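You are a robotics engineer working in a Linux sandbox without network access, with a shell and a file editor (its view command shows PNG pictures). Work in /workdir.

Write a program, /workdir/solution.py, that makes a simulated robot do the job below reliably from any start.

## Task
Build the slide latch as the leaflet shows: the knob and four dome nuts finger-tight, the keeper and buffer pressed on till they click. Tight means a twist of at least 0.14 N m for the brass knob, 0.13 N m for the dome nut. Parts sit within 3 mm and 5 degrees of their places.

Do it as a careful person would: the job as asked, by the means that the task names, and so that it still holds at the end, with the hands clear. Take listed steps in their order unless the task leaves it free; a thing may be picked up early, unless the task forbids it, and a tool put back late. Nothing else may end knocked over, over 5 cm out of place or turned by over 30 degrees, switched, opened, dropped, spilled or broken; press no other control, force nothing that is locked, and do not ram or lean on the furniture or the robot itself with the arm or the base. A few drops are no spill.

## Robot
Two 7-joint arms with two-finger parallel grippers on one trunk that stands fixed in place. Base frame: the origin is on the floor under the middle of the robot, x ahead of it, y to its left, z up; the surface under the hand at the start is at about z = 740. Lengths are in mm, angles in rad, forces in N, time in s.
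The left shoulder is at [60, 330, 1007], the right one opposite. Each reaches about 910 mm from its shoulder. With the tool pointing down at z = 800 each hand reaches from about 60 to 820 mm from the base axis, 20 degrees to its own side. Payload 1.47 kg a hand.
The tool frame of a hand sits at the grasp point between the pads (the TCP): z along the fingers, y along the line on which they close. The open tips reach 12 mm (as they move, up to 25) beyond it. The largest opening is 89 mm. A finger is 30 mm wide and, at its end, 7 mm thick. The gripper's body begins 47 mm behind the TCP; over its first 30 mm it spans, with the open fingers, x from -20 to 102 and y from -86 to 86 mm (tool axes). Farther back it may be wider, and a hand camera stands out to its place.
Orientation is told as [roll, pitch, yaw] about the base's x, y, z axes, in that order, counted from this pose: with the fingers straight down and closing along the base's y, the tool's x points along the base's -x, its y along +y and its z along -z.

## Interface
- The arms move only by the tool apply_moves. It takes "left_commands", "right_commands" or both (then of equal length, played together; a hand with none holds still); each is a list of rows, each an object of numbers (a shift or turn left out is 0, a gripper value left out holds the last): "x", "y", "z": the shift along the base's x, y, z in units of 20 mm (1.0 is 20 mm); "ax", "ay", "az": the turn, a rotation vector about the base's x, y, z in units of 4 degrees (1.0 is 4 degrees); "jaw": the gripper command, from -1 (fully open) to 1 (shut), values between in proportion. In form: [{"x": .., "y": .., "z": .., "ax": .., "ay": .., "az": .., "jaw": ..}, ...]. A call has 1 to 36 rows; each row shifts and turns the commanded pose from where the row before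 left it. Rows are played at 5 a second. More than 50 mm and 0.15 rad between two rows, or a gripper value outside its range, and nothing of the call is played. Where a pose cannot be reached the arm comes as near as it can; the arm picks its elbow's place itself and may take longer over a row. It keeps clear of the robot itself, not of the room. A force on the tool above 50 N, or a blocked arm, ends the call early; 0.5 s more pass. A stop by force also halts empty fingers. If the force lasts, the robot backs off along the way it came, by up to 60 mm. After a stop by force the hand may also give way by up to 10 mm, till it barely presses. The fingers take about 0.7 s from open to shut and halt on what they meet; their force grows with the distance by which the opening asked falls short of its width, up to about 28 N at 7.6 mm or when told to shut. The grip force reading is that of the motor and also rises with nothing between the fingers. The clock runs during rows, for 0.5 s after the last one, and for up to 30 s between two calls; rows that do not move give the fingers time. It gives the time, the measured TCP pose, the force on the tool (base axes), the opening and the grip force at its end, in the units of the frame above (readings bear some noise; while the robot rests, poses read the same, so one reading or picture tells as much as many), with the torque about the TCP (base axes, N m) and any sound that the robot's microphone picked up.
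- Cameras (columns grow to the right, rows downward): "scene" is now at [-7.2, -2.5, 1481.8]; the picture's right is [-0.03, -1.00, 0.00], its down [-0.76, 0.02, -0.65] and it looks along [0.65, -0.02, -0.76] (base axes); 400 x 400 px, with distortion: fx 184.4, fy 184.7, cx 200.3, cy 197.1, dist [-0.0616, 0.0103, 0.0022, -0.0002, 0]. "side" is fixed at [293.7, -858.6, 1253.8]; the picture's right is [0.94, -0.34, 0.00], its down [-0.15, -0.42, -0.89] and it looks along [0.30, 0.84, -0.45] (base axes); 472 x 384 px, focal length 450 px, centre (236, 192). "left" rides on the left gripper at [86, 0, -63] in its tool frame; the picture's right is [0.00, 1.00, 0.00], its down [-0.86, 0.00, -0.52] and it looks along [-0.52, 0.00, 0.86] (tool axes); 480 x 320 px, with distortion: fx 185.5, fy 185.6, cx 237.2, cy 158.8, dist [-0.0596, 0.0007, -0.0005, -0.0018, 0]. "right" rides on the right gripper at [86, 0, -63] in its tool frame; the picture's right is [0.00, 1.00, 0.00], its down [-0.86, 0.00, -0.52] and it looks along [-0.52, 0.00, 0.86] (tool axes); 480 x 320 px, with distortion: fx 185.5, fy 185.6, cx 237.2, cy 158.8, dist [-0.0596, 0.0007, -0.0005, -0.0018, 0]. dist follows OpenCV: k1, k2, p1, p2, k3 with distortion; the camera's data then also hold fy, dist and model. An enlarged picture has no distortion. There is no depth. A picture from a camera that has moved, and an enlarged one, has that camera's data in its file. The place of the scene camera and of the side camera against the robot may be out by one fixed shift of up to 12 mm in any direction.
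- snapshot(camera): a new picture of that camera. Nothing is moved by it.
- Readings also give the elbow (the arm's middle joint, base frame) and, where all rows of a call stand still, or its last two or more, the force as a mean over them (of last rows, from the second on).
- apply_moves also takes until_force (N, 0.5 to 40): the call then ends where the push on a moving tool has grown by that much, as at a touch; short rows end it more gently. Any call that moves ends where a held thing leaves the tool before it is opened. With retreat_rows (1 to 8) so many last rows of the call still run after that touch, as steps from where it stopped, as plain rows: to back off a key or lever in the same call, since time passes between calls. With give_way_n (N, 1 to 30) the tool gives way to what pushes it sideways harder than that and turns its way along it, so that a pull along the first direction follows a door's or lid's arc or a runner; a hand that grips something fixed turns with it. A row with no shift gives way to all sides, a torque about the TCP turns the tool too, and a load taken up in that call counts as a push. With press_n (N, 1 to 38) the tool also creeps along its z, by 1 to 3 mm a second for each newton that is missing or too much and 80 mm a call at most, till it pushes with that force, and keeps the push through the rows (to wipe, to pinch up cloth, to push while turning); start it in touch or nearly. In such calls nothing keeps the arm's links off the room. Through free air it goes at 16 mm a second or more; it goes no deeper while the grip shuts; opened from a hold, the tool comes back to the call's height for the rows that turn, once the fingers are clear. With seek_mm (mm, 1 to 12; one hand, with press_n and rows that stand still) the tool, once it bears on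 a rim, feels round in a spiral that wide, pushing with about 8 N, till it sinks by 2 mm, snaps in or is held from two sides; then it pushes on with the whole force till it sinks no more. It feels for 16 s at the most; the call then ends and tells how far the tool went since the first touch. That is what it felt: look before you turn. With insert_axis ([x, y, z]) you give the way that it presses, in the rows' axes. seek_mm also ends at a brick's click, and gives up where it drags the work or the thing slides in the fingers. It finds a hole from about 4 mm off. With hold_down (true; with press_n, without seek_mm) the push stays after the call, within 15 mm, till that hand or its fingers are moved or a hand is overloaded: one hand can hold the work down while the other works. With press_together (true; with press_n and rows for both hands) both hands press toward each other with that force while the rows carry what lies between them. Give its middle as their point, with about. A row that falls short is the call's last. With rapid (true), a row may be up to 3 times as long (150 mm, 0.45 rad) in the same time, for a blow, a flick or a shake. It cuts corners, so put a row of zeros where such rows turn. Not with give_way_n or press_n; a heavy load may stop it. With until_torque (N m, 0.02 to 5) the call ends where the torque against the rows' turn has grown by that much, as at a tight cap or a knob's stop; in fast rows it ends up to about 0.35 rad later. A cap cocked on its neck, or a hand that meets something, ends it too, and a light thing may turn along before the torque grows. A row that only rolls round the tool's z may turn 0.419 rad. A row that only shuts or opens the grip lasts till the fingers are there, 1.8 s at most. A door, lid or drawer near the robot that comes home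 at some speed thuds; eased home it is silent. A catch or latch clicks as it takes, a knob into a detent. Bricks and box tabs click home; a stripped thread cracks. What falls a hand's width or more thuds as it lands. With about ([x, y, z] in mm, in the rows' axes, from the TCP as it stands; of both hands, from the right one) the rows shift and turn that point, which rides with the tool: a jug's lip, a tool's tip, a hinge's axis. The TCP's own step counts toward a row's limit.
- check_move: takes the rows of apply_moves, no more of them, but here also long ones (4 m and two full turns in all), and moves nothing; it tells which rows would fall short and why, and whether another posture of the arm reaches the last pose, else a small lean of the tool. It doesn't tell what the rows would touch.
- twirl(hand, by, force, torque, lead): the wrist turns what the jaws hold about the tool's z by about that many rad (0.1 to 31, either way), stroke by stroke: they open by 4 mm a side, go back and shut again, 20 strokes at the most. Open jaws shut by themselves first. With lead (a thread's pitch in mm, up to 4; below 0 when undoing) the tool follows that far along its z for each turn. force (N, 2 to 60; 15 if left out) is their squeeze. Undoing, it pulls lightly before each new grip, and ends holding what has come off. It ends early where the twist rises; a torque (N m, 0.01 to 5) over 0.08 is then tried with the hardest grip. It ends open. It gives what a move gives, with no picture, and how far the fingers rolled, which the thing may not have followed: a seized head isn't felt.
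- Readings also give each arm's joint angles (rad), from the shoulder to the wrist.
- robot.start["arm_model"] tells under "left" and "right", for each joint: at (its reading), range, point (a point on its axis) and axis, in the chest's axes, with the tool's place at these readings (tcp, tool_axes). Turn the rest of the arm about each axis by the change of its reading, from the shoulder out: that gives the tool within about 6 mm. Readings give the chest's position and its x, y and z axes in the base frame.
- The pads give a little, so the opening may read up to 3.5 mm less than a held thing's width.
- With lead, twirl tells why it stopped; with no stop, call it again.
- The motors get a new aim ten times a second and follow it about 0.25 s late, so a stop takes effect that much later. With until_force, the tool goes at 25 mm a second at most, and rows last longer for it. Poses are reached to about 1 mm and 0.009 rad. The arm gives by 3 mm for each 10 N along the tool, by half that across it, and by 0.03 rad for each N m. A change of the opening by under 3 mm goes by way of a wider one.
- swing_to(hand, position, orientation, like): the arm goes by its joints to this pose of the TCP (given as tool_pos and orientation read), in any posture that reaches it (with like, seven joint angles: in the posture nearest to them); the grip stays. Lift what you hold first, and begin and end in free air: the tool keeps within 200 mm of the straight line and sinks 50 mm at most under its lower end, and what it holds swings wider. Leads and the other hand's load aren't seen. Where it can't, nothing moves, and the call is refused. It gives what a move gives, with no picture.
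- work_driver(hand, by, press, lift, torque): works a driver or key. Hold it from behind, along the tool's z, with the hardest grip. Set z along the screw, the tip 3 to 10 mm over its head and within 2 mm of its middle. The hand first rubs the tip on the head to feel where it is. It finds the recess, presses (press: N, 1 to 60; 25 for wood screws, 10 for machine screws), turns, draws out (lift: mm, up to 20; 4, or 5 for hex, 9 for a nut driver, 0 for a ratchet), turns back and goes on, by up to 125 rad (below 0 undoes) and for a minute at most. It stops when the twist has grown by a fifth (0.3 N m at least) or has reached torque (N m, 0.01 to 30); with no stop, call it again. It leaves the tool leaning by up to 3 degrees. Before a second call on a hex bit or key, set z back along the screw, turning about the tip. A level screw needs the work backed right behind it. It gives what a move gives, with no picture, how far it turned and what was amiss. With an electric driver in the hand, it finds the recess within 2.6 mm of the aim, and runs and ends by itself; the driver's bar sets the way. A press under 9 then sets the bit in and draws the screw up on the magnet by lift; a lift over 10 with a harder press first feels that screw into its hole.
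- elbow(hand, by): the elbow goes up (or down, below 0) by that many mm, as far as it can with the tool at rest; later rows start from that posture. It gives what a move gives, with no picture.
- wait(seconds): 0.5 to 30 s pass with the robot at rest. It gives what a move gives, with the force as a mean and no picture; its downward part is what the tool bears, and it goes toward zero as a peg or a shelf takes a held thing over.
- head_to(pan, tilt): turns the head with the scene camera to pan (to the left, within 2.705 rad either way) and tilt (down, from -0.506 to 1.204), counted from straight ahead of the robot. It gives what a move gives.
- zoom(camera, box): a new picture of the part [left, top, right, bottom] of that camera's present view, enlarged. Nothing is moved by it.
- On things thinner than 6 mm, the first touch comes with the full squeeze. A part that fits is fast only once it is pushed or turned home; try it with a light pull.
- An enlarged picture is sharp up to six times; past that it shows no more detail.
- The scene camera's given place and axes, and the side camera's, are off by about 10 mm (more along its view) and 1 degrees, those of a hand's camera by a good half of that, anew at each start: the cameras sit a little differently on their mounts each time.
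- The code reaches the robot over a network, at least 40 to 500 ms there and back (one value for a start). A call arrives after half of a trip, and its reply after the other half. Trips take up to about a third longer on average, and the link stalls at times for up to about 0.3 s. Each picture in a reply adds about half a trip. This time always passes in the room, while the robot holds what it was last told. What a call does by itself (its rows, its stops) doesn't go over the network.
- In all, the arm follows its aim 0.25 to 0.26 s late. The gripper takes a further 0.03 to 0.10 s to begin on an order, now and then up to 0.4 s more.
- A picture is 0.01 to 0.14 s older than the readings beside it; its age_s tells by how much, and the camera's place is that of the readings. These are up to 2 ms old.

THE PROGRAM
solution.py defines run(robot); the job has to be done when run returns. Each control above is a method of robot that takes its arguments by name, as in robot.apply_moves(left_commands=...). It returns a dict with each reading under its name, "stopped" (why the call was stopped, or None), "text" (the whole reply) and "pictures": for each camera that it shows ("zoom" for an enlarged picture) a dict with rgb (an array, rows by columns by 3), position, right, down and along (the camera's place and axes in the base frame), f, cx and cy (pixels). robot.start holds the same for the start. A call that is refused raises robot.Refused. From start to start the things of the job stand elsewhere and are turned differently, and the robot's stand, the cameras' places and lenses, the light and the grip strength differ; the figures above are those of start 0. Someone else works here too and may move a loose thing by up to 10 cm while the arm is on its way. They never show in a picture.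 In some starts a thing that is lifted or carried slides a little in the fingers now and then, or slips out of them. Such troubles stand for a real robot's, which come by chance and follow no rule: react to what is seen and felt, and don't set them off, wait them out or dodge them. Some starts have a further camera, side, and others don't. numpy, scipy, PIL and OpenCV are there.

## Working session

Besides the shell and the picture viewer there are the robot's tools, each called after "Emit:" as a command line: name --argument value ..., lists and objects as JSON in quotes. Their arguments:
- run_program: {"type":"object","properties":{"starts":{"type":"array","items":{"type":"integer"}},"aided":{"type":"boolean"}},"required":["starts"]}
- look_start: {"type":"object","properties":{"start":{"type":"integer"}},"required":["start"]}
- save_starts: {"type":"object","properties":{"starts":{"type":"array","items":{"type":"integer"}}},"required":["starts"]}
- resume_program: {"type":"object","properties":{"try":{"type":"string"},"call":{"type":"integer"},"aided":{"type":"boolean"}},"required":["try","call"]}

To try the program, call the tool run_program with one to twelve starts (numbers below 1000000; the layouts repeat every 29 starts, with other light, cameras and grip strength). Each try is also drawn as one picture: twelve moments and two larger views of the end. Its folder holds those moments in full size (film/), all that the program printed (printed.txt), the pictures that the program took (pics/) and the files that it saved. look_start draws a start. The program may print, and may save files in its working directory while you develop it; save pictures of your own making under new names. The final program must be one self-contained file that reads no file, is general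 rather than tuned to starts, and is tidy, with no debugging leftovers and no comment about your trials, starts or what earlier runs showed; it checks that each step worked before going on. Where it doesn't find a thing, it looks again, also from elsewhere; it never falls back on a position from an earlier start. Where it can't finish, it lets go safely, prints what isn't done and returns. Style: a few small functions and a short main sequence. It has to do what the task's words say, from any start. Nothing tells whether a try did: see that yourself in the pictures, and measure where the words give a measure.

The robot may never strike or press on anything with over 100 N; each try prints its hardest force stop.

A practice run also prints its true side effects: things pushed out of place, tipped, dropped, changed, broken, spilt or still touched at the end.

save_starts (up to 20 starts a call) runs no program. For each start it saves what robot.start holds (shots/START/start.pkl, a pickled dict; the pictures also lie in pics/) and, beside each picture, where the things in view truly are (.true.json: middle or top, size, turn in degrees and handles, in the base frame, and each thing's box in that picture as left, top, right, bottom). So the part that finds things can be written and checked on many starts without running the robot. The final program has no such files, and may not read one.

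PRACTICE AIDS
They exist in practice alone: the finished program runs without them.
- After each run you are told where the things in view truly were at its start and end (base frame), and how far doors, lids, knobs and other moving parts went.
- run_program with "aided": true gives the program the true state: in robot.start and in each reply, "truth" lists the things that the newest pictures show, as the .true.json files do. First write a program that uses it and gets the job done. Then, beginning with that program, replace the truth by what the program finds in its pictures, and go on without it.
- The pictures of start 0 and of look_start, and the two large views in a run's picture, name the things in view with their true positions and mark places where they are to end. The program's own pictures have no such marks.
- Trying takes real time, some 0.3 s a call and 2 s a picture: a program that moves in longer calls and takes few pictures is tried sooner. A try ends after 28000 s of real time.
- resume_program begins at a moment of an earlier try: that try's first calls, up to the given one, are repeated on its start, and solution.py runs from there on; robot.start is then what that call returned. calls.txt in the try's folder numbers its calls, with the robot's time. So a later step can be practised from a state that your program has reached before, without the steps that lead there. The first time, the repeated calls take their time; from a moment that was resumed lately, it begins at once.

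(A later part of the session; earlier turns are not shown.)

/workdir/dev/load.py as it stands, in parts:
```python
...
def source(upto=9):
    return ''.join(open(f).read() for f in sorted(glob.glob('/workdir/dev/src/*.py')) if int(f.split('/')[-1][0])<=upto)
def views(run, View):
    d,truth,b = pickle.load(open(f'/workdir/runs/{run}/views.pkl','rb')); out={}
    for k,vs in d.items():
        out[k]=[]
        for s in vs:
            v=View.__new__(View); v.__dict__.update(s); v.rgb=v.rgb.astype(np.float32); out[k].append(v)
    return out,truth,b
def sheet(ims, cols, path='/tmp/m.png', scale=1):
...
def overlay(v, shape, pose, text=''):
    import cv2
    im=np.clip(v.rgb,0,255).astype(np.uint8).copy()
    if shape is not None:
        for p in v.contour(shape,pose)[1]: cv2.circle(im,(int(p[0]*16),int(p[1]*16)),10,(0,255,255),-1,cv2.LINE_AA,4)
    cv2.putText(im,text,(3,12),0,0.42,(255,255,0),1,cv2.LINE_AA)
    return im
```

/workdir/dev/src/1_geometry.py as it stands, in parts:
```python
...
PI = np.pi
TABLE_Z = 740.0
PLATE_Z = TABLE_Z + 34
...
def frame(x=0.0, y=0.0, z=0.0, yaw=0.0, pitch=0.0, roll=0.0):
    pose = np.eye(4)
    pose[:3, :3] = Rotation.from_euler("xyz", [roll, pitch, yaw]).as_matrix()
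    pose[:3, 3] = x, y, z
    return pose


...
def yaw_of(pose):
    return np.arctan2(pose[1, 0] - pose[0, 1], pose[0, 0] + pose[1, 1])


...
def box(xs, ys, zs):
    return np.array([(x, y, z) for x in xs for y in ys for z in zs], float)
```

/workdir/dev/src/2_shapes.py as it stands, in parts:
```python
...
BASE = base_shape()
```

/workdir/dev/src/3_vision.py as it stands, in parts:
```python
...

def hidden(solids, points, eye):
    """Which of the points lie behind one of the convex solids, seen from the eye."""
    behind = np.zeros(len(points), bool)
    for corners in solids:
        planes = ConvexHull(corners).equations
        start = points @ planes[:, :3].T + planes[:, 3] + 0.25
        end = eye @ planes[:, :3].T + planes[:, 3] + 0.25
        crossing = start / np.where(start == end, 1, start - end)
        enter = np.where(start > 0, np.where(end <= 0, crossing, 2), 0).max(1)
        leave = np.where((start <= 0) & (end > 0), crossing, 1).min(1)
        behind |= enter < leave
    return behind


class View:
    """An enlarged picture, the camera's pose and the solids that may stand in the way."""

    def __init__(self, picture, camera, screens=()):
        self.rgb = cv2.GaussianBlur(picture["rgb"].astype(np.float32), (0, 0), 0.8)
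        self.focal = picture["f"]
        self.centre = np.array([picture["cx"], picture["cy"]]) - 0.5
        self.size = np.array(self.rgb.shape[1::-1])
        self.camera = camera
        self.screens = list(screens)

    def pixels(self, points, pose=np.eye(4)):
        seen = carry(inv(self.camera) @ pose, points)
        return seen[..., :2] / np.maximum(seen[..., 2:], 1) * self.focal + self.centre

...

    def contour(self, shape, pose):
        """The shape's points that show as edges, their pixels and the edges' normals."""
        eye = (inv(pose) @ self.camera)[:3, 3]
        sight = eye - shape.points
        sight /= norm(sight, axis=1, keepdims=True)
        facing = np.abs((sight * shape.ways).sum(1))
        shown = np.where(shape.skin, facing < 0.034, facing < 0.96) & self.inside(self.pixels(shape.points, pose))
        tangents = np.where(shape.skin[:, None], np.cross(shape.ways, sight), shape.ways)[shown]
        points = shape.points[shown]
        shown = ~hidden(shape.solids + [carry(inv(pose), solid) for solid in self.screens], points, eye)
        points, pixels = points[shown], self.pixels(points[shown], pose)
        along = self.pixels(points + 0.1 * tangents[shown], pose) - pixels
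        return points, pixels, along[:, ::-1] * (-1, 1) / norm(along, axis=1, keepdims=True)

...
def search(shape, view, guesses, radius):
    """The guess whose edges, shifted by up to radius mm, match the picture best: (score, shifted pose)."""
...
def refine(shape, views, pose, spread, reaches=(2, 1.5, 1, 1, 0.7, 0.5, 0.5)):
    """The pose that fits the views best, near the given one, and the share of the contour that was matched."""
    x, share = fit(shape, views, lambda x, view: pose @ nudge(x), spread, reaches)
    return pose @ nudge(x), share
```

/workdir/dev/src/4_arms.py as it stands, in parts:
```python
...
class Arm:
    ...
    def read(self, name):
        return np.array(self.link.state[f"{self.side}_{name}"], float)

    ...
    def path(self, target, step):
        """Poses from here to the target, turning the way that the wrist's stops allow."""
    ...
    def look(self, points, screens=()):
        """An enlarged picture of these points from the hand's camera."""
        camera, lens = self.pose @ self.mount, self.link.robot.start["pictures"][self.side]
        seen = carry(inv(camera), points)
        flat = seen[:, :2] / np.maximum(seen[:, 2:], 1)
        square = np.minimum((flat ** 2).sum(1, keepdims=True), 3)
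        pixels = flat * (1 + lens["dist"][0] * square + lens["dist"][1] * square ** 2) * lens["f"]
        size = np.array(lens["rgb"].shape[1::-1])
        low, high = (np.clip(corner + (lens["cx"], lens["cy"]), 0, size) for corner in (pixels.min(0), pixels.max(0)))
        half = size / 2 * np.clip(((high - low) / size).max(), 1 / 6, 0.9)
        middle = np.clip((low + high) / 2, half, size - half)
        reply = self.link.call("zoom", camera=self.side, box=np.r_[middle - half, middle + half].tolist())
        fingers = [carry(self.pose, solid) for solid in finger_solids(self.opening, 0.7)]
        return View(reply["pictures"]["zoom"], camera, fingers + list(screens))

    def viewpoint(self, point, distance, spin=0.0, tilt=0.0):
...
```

View /tmp/m.png

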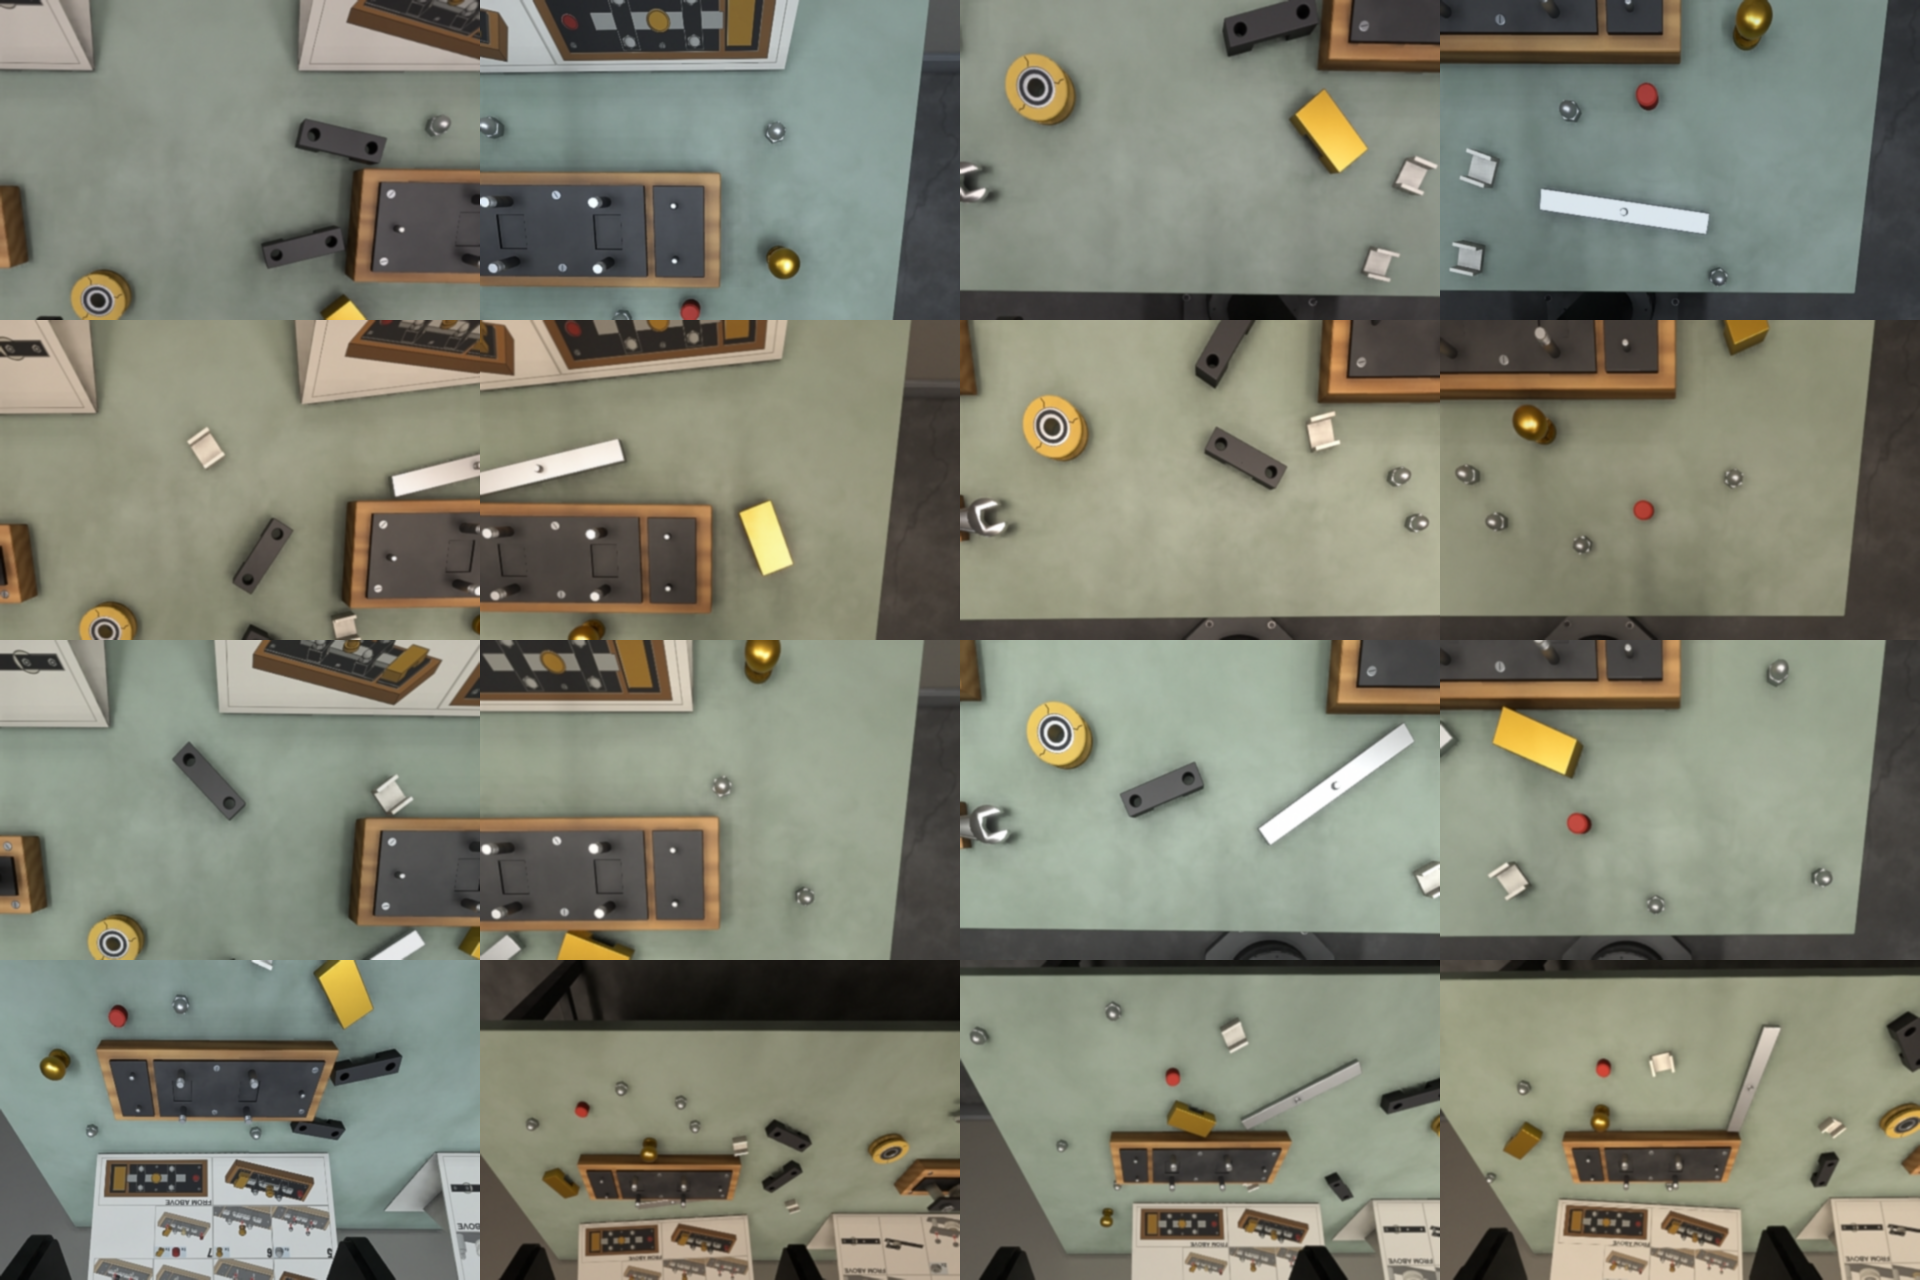

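```bash
cd /workdir; python3 - <<'EOF'
p='dev/src/3_vision.py'; s=open(p).read()
s=s.replace('''    def __init__(self, picture, camera, screens=()):
        self.rgb = cv2.GaussianBlur(picture["rgb"].astype(np.float32), (0, 0), 0.8)
        self.focal = picture["f"]
        self.centre = np.array([picture["cx"], picture["cy"]]) - 0.5
        self.size = np.array(self.rgb.shape[1::-1])
        self.camera = camera
        self.screens = list(screens)
''','''    def __init__(self, rgb, focal, centre, camera, screens=()):
        self.rgb, self.focal, self.centre, self.camera = rgb, focal, centre, camera
        self.size = np.array(rgb.shape[1::-1])
        self.screens = list(screens)
''')
s=s.replace('''    def contour(self, shape, pose):''','''    def covered(self, solids):
        """A mask of the pixels that these solids cover."""
        mask = np.zeros(self.rgb.shape[:2], np.uint8)
        for corners in solids:
            cv2.fillConvexPoly(mask, cv2.convexHull(np.round(self.pixels(corners)).astype(np.int32)), 1)
        return mask > 0

    def from_above(self):
        """The same sight redrawn on the map of the table, a pixel to the mm, and a mask of what it shows."""
        eye = self.camera[:3, 3]
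        camera = frame(*eye, -PI / 2, 0, PI)
        top = View(np.zeros(MAP_SIZE), eye[2] - TABLE_Z, on_map(eye), camera, self.screens)
        corners = box((500, 600), (0, 100), (TABLE_Z,))
        warp = cv2.getPerspectiveTransform(*(view.pixels(corners).astype(np.float32) for view in (self, top)))
        top.rgb = cv2.warpPerspective(self.rgb, warp, MAP_SIZE[::-1], borderMode=cv2.BORDER_REPLICATE)
        shown = cv2.warpPerspective(np.float32(~self.covered(self.screens)), warp, MAP_SIZE[::-1]) > 0.99
        return top, shown

    def contour(self, shape, pose):''')
s=s.replace('''def hidden(solids''','''MAP_SIZE = (900, 1400)


def on_map(points):
    """Column and row on the map of the table, which shows it as the robot faces it."""
    return (700, 1050) - np.asarray(points)[..., 1::-1]


def hidden(solids''')
open(p,'w').write(s)
p='dev/src/4_arms.py'; s=open(p).read()
s=s.replace('''        return View(reply["pictures"]["zoom"], camera, fingers + list(screens))
''','''        picture = reply["pictures"]["zoom"]
        rgb = cv2.GaussianBlur(picture["rgb"].astype(np.float32), (0, 0), 0.8)
        return View(rgb, picture["f"], np.array([picture["cx"], picture["cy"]]) - 0.5, camera, fingers + list(screens))
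''')
open(p,'w').write(s)
EOF
cat > /tmp/t.py <<'EOF'
import sys; sys.path.insert(0,'/workdir/dev')
from load import *
exec(source(4))
import time
ims=[]
for r in ('006_start0','006_start3','006_start7','006_start9'):
    V,truth,b=views(r,View); t=time.time()
    top,shown=V['first'][0].from_above()
    top.rgb[~shown]=0
    s,p=search(BASE,top,[frame(620,-60,PLATE_Z,-PI/2+a+f) for a in np.arange(-0.15,0.16,0.03) for f in (0,PI)],200)
    t1=time.time()-t
    s2,p2=search(BASE,V['first'][0],[p@frame(yaw=a+f) for a in np.arange(-0.045,0.05,0.015) for f in (0,PI)],15)
    p3,sh=refine(BASE,[V['first'][0]],p2,(10,10,10,.02,.02,.02),(4,3,2,1.5))
    print(r,s,p[:3,3],np.degrees(yaw_of(p)),t1,s2,p2[:3,3],np.degrees(yaw_of(p2)),sh,p3[:3,3],np.degrees(yaw_of(p3)))
    if r in('006_start3','006_start7'):
        ims.append(overlay(V['first'][0],BASE,p3))
        for v in V['cal','left'][:3]:
            s,p=search(BASE,v,[p2@frame(yaw=a) for a in np.arange(-0.06,0.07,0.01)],30)
            p,sh=refine(BASE,[v],p,(10,10,10,.02,.02,.02),(4,3,2,1.5,1,.5))
            ims.append(overlay(v,BASE,p,f'{s:.2f} {sh:.2f} {p[:3,3]} {np.degrees(yaw_of(p)):.1f}'))
sheet(ims,4)
EOF
python3 /tmp/t.py
```

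```text
006_start0 0.6036267 [671.34 -79.82 774.  ] -89.99999999999999 1.2055819034576416 0.6411498 [674.   -79.73 774.  ] -89.14056330730375 0.8699690402476781 [674.07 -79.   773.21] -89.33038742098583
006_start3 0.436414 [520.94 -74.41 774.  ] -89.99999999999999 1.2248814105987549 0.5197622 [519.35 -78.64 774.  ] -89.99999999999999 0.8361669242658424 [516.29 -78.18 779.87] -90.06005282806844
006_start7 0.47311747 [ 729.85 -133.83  774.  ] -89.99999999999999 1.204552412033081 0.6061292 [ 733.01 -135.92  774.  ] -89.99999999999999 0.8998459167950693 [ 731.2  -135.2   774.79] -89.96501512019273
006_start9 0.5618569 [674.93 -26.68 774.  ] -89.99999999999999 1.1706798076629639 0.5558607 [677.63 -28.18 774.  ] -89.14056330730375 0.9074074074074074 [669.36 -29.45 780.8 ] -89.73362569385773
```

View /tmp/m.png

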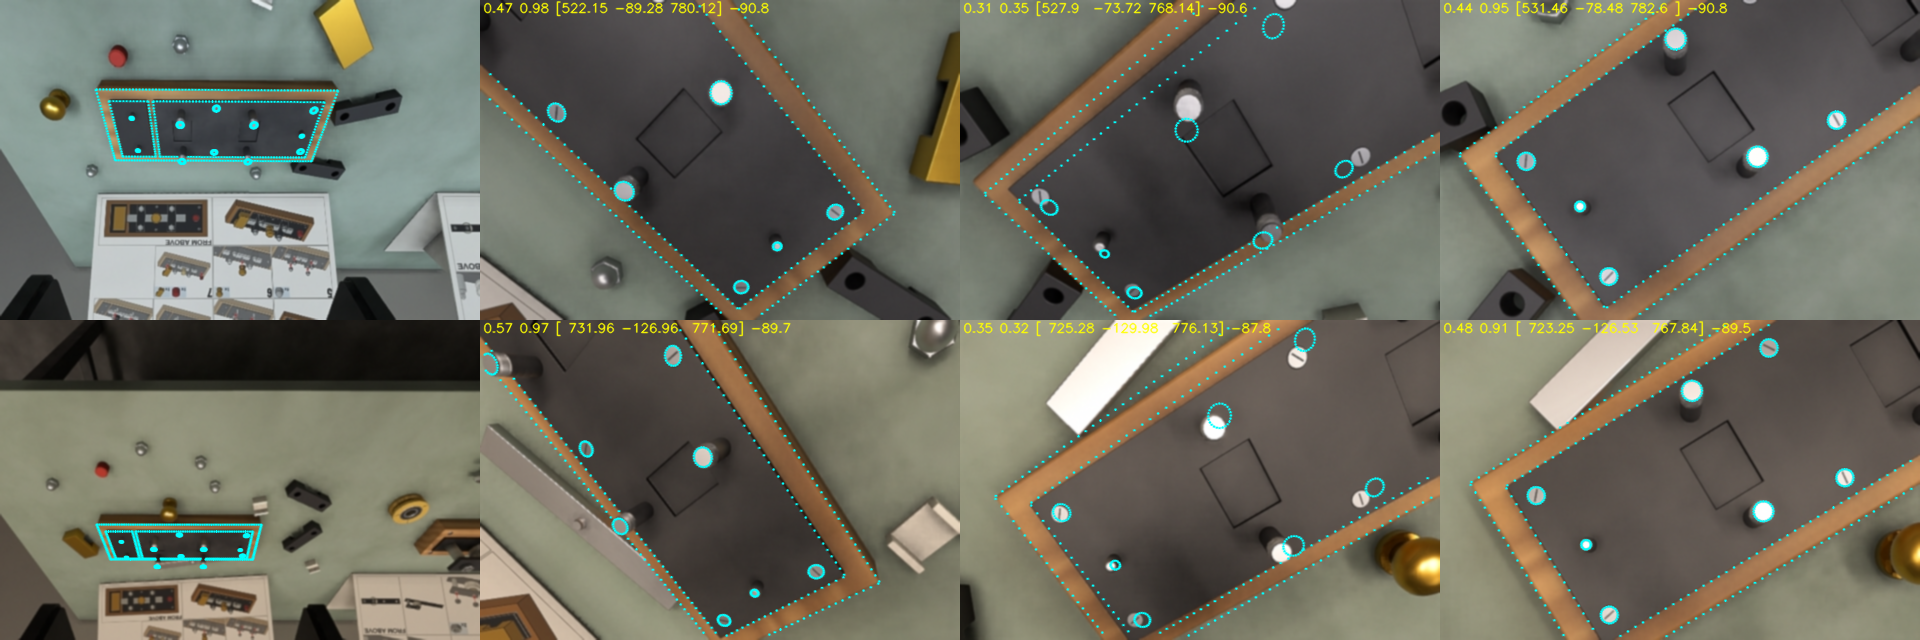

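```bash
cd /workdir && ls -la . dev dev/src runs && wc -l dev/src/* dev/*.py && cat dev/src/1_geometry.py dev/src/2_shapes.py
```

```text
.:
total 52
drwxr-xr-x  7 agent agent  4096 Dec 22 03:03 .
drwxr-xr-x 22 root  root   4096 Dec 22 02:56 ..
drwxr-xr-x  3 agent agent  4096 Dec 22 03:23 dev
drwxr-xr-x  2 agent agent  4096 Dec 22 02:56 pics
drwxr-xr-x 10 agent agent  4096 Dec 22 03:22 runs
drwxr-xr-x 17 agent agent  4096 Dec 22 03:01 shots
-rw-r--r--  1 agent agent 22656 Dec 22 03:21 solution.py
drwxr-xr-x  3 agent agent  4096 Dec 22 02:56 start0

dev:
total 52
drwxr-xr-x 3 agent agent 4096 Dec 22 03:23 .
drwxr-xr-x 7 agent agent 4096 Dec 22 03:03 ..
-rw-r--r-- 1 agent agent 1199 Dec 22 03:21 debug.py
-rw-r--r-- 1 agent agent 1374 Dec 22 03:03 e1.py
-rw-r--r-- 1 agent agent 1270 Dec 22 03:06 e2.py
-rw-r--r-- 1 agent agent 2424 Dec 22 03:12 e3.py
-rw-r--r-- 1 agent agent 1938 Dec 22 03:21 e4.py
-rw-r--r-- 1 agent agent 3532 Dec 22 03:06 lib0.py
-rw-r--r-- 1 agent agent 1429 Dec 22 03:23 load.py
-rw-r--r-- 1 agent agent  722 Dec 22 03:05 mont.py
drwxr-xr-x 2 agent agent 4096 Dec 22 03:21 src
-rw-r--r-- 1 agent agent 4908 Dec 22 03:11 vis0.py

dev/src:
total 40
drwxr-xr-x 2 agent agent 4096 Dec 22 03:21 .
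drwxr-xr-x 3 agent agent 4096 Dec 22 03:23 ..
-rw-r--r-- 1 agent agent 1791 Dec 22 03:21 1_geometry.py
-rw-r--r-- 1 agent agent 5801 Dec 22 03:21 2_shapes.py
-rw-r--r-- 1 agent agent 8449 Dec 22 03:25 3_vision.py
-rw-r--r-- 1 agent agent 5920 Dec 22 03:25 4_arms.py

runs:
total 40
drwxr-xr-x 10 agent agent 4096 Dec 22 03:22 .
drwxr-xr-x  7 agent agent 4096 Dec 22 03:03 ..
drwxr-xr-x  4 agent agent 4096 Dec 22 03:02 002_start0
drwxr-xr-x  4 agent agent 4096 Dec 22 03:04 003_start0
drwxr-xr-x  4 agent agent 4096 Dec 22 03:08 004_start0
drwxr-xr-x  4 agent agent 4096 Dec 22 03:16 005_start0
drwxr-xr-x  4 agent agent 4096 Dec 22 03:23 006_start0
drwxr-xr-x  4 agent agent 4096 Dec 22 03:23 006_start3
drwxr-xr-x  4 agent agent 4096 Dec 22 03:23 006_start7
drwxr-xr-x  4 agent agent 4096 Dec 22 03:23 006_start9
   71 dev/src/1_geometry.py
  128 dev/src/2_shapes.py
  159 dev/src/3_vision.py
  123 dev/src/4_arms.py
   39 dev/debug.py
   31 dev/e1.py
   26 dev/e2.py
   45 dev/e3.py
   30 dev/e4.py
   67 dev/lib0.py
   29 dev/load.py
   14 dev/mont.py
   93 dev/vis0.py
  855 total
"""Builds the slide latch: liners, bar, guides, dome nuts, knob, buffer and keeper.

Lengths are in mm and angles in rad. A pose is a 4 x 4 matrix in the robot's base frame.
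A part's own frame lies in the middle of its underside, with z up.
"""
from dataclasses import dataclass

import cv2
import numpy as np
from numpy.linalg import inv, norm
from scipy.spatial import ConvexHull
from scipy.spatial.transform import Rotation

PI = np.pi
TABLE_Z = 740.0
PLATE_Z = TABLE_Z + 34


class Trouble(Exception):
    """A step did not work."""


# ---------------------------------------------------------------- geometry

def frame(x=0.0, y=0.0, z=0.0, yaw=0.0, pitch=0.0, roll=0.0):
    pose = np.eye(4)
    pose[:3, :3] = Rotation.from_euler("xyz", [roll, pitch, yaw]).as_matrix()
    pose[:3, 3] = x, y, z
    return pose


def nudge(step):
    """The pose for a shift and a rotation vector, six numbers in all."""
    pose = frame(*step[:3])
    pose[:3, :3] = Rotation.from_rotvec(step[3:6]).as_matrix()
    return pose


def carry(pose, points):
    return np.asarray(points, float) @ pose[:3, :3].T + pose[:3, 3]


def raised(pose, height):
    return frame(z=height) @ pose


def turned(pose, point, rotvec):
    """The pose after a turn about a point."""
    return nudge(np.r_[point, rotvec]) @ frame(*-np.asarray(point)) @ pose


def turn_between(start, end):
    return Rotation.from_matrix(end[:3, :3] @ start[:3, :3].T).as_rotvec()


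def yaw_of(pose):
    return np.arctan2(pose[1, 0] - pose[0, 1], pose[0, 0] + pose[1, 1])


def tilt_of(pose):
    return np.arccos(np.clip(pose[2, 2], -1, 1))


def wrap(angle, period=2 * PI):
    return (angle + period / 2) % period - period / 2


def box(xs, ys, zs):
    return np.array([(x, y, z) for x in xs for y in ys for z in zs], float)


# ---------------------------------------------------------------- shapes

class Shape:
    """Points on a thing's sharp edges and round skin, and the convex solids that may hide them."""

    def __init__(self):
        self.points = np.zeros((0, 3))
        self.ways = np.zeros((0, 3))  # the tangent of an edge, the normal of the skin
        self.skin = np.zeros(0, bool)
        self.solids = []

    def add(self, points, ways, skin=False):
        self.points = np.vstack([self.points, points])
        self.ways = np.vstack([self.ways, np.broadcast_to(ways, points.shape)])
        self.skin = np.r_[self.skin, np.full(len(points), skin)]
        return self

    def edges(self, starts, ends, step=1.5):
        for start, end in zip(starts, ends):
            length = norm(end - start)
            way = (end - start) / length
            self.add(start + np.linspace(1, length - 1, max(2, int(length / step)))[:, None] * way, way)
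        return self

    def outline(self, corners, step=1.5):
        corners = np.array(corners, float)
        return self.edges(corners, np.roll(corners, 1, 0), step)

    def prism(self, section, depth, step=1.5):
        near = np.array(section, float)
        return self.outline(near, step).outline(near + depth, step).edges(near, near + depth, step)

    def ring(self, x, y, z, radius):
        angle = np.linspace(0, 2 * PI, int(8 + 4 * radius), endpoint=False)
        cos, sin = np.cos(angle), np.sin(angle)
        return self.add(np.c_[x + radius * cos, y + radius * sin, z + 0 * angle], np.c_[-sin, cos, 0 * angle])

    def solid(self, corners):
        self.solids.append(np.array(corners, float))
        return self

    def post(self, x, y, profile):
        angle = np.linspace(0, 2 * PI, 16, endpoint=False)
        return self.solid([(x + r * np.cos(a), y + r * np.sin(a), z) for r, z in profile for a in angle])

    def lathe(self, profile):
        """A convex solid of revolution; the profile lists (radius, z) from below."""
        profile = np.array(profile, float)
        angle = np.linspace(0, 2 * PI, 96, endpoint=False)
        cos, sin = np.cos(angle), np.sin(angle)
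        for (radius, z), slope in zip(profile, np.gradient(profile, axis=0)):
            out, up = slope / norm(slope)
            self.add(np.c_[radius * cos, radius * sin, z + 0 * cos], np.c_[up * cos, up * sin, 0 * cos - out], True)
        return self.post(0, 0, np.vstack([profile[:-1:3], profile[-1]]))


def channel_shape(length, outer, inner, back, web, lips, step):
    """A U-section along x: its back, the inner face of its web and its lips lie at these heights."""
    side = [(outer, back), (outer, lips), (inner, lips), (inner, web)]
    section = [(-length / 2, y, z) for y, z in side] + [(-length / 2, -y, z) for y, z in side[::-1]]
    shape, ends = Shape().prism(section, (length, 0, 0), step), (-length / 2, length / 2)
    for sign in (-1, 1):
        shape.solid(box(ends, (sign * inner, sign * outer), (back, lips)))
    return shape.solid(box(ends, (-outer, outer), (back, web)))


def guide_shape():
    return channel_shape(23.7, 39.9, 16.2, 21.8, 13.3, 0.2, 2).ring(0, 28, 21.8, 5.8).ring(0, -28, 21.8, 5.8)


def bar_shape():
    shape = Shape().prism([(x, y, 0.2) for x, y in rectangle(-10.9, 10.9, -84.9, 84.9)], (0, 0, 9.7), 2.5)
    shape.solid(box((-11, 11), (-85, 85), (0, 10))).post(0, 0, [(3.6, 10), (3.6, 15)])
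    return shape.ring(0, 0, 16.3, 2.9)


def nut_shape():
    hexagon = np.array([(9.8 * np.cos(a), 9.8 * np.sin(a), 0.1) for a in np.arange(1, 12, 2) * PI / 6])
    shape = Shape().prism(hexagon, (0, 0, 8.2), 1.2).solid(np.vstack([hexagon, hexagon + (0, 0, 8.2)]))
    return shape.lathe([(7.9 * np.cos(a), 10.3 + 8.5 * np.sin(a)) for a in np.linspace(-0.2, 1.4, 17)])


def knob_shape():
    radii = [9.4, 11.6, 13.0, 13.9, 14.5, 14.8, 14.9, 14.95, 15, 15, 14.95, 14.85, 14.65, 14.4, 14, 13.5, 12.9, 12,
             10.4, 7.3]
    shape = Shape().ring(0, 0, 0.1, 12.9).ring(0, 0, 8, 12.9).lathe([(13, z) for z in np.linspace(0.5, 7.5, 6)])
    return shape.lathe([(8, z) for z in np.linspace(8, 20, 7)]).lathe(np.c_[radii, np.arange(20.4, 40)])


def buffer_shape():
    shape = Shape().ring(0, 0, 0.1, 10).ring(0, 0, 15.9, 10).ring(0, 0, 17.9, 7.9).post(0, 0, [(10, 15.9), (7.9, 17.9)])
    return shape.lathe([(10, z) for z in np.linspace(0.5, 15.9, 11)])


def rectangle(left, right, low, high):
    return [(left, low), (right, low), (right, high), (left, high)]


def base_shape():
    """The base with its origin on the plate, midway between the pockets, and x toward the keeper."""
    shape = Shape()
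    for left, right, half, z in ((-149.8, 149.8, 54.8, -6.3), (-135, 80, 43, 0), (86, 135, 43, 0)):
        shape.outline([(x, y, z) for x, y in rectangle(left, right, -half, half)], 4)
        shape.solid(box((left, right), (-half, half), (-34, z)))
    for sign in (-1, 1):
        for x in (-45, 45):
            shape.ring(x, 28 * sign, 30, 4).post(x, 28 * sign, [(5, 0), (5, 29)])
        shape.ring(-125, 32 * sign, 0.7, 3.9).ring(0, 34 * sign, 0.7, 3.9).ring(108, 25 * sign, 10, 2.1)
    return shape.ring(-116, 0, 10, 2.1)


def tip_depth(opening):
    """How far the finger tips reach beyond the TCP."""
    return np.interp(opening, (22, 36, 45, 67, 89), (25.2, 24.6, 23.7, 19.7, 12))


def finger_solids(opening, margin=0.0):
    """The pads, their backs and the knuckles, in the tool frame."""
    tip, inner = tip_depth(opening), opening / 2
    pieces = ((15, 0, 7, 0, 39), (9, 5, 12.5, 7, 45), (15, -1, 20, 38, 75))
    return [box((-half - margin, half + margin), (sign * (inner + near - margin), sign * (inner + far + margin)),
                (tip - low + margin, tip - high))
            for half, near, far, low, high in pieces for sign in (-1, 1)]


BASE = base_shape()
```

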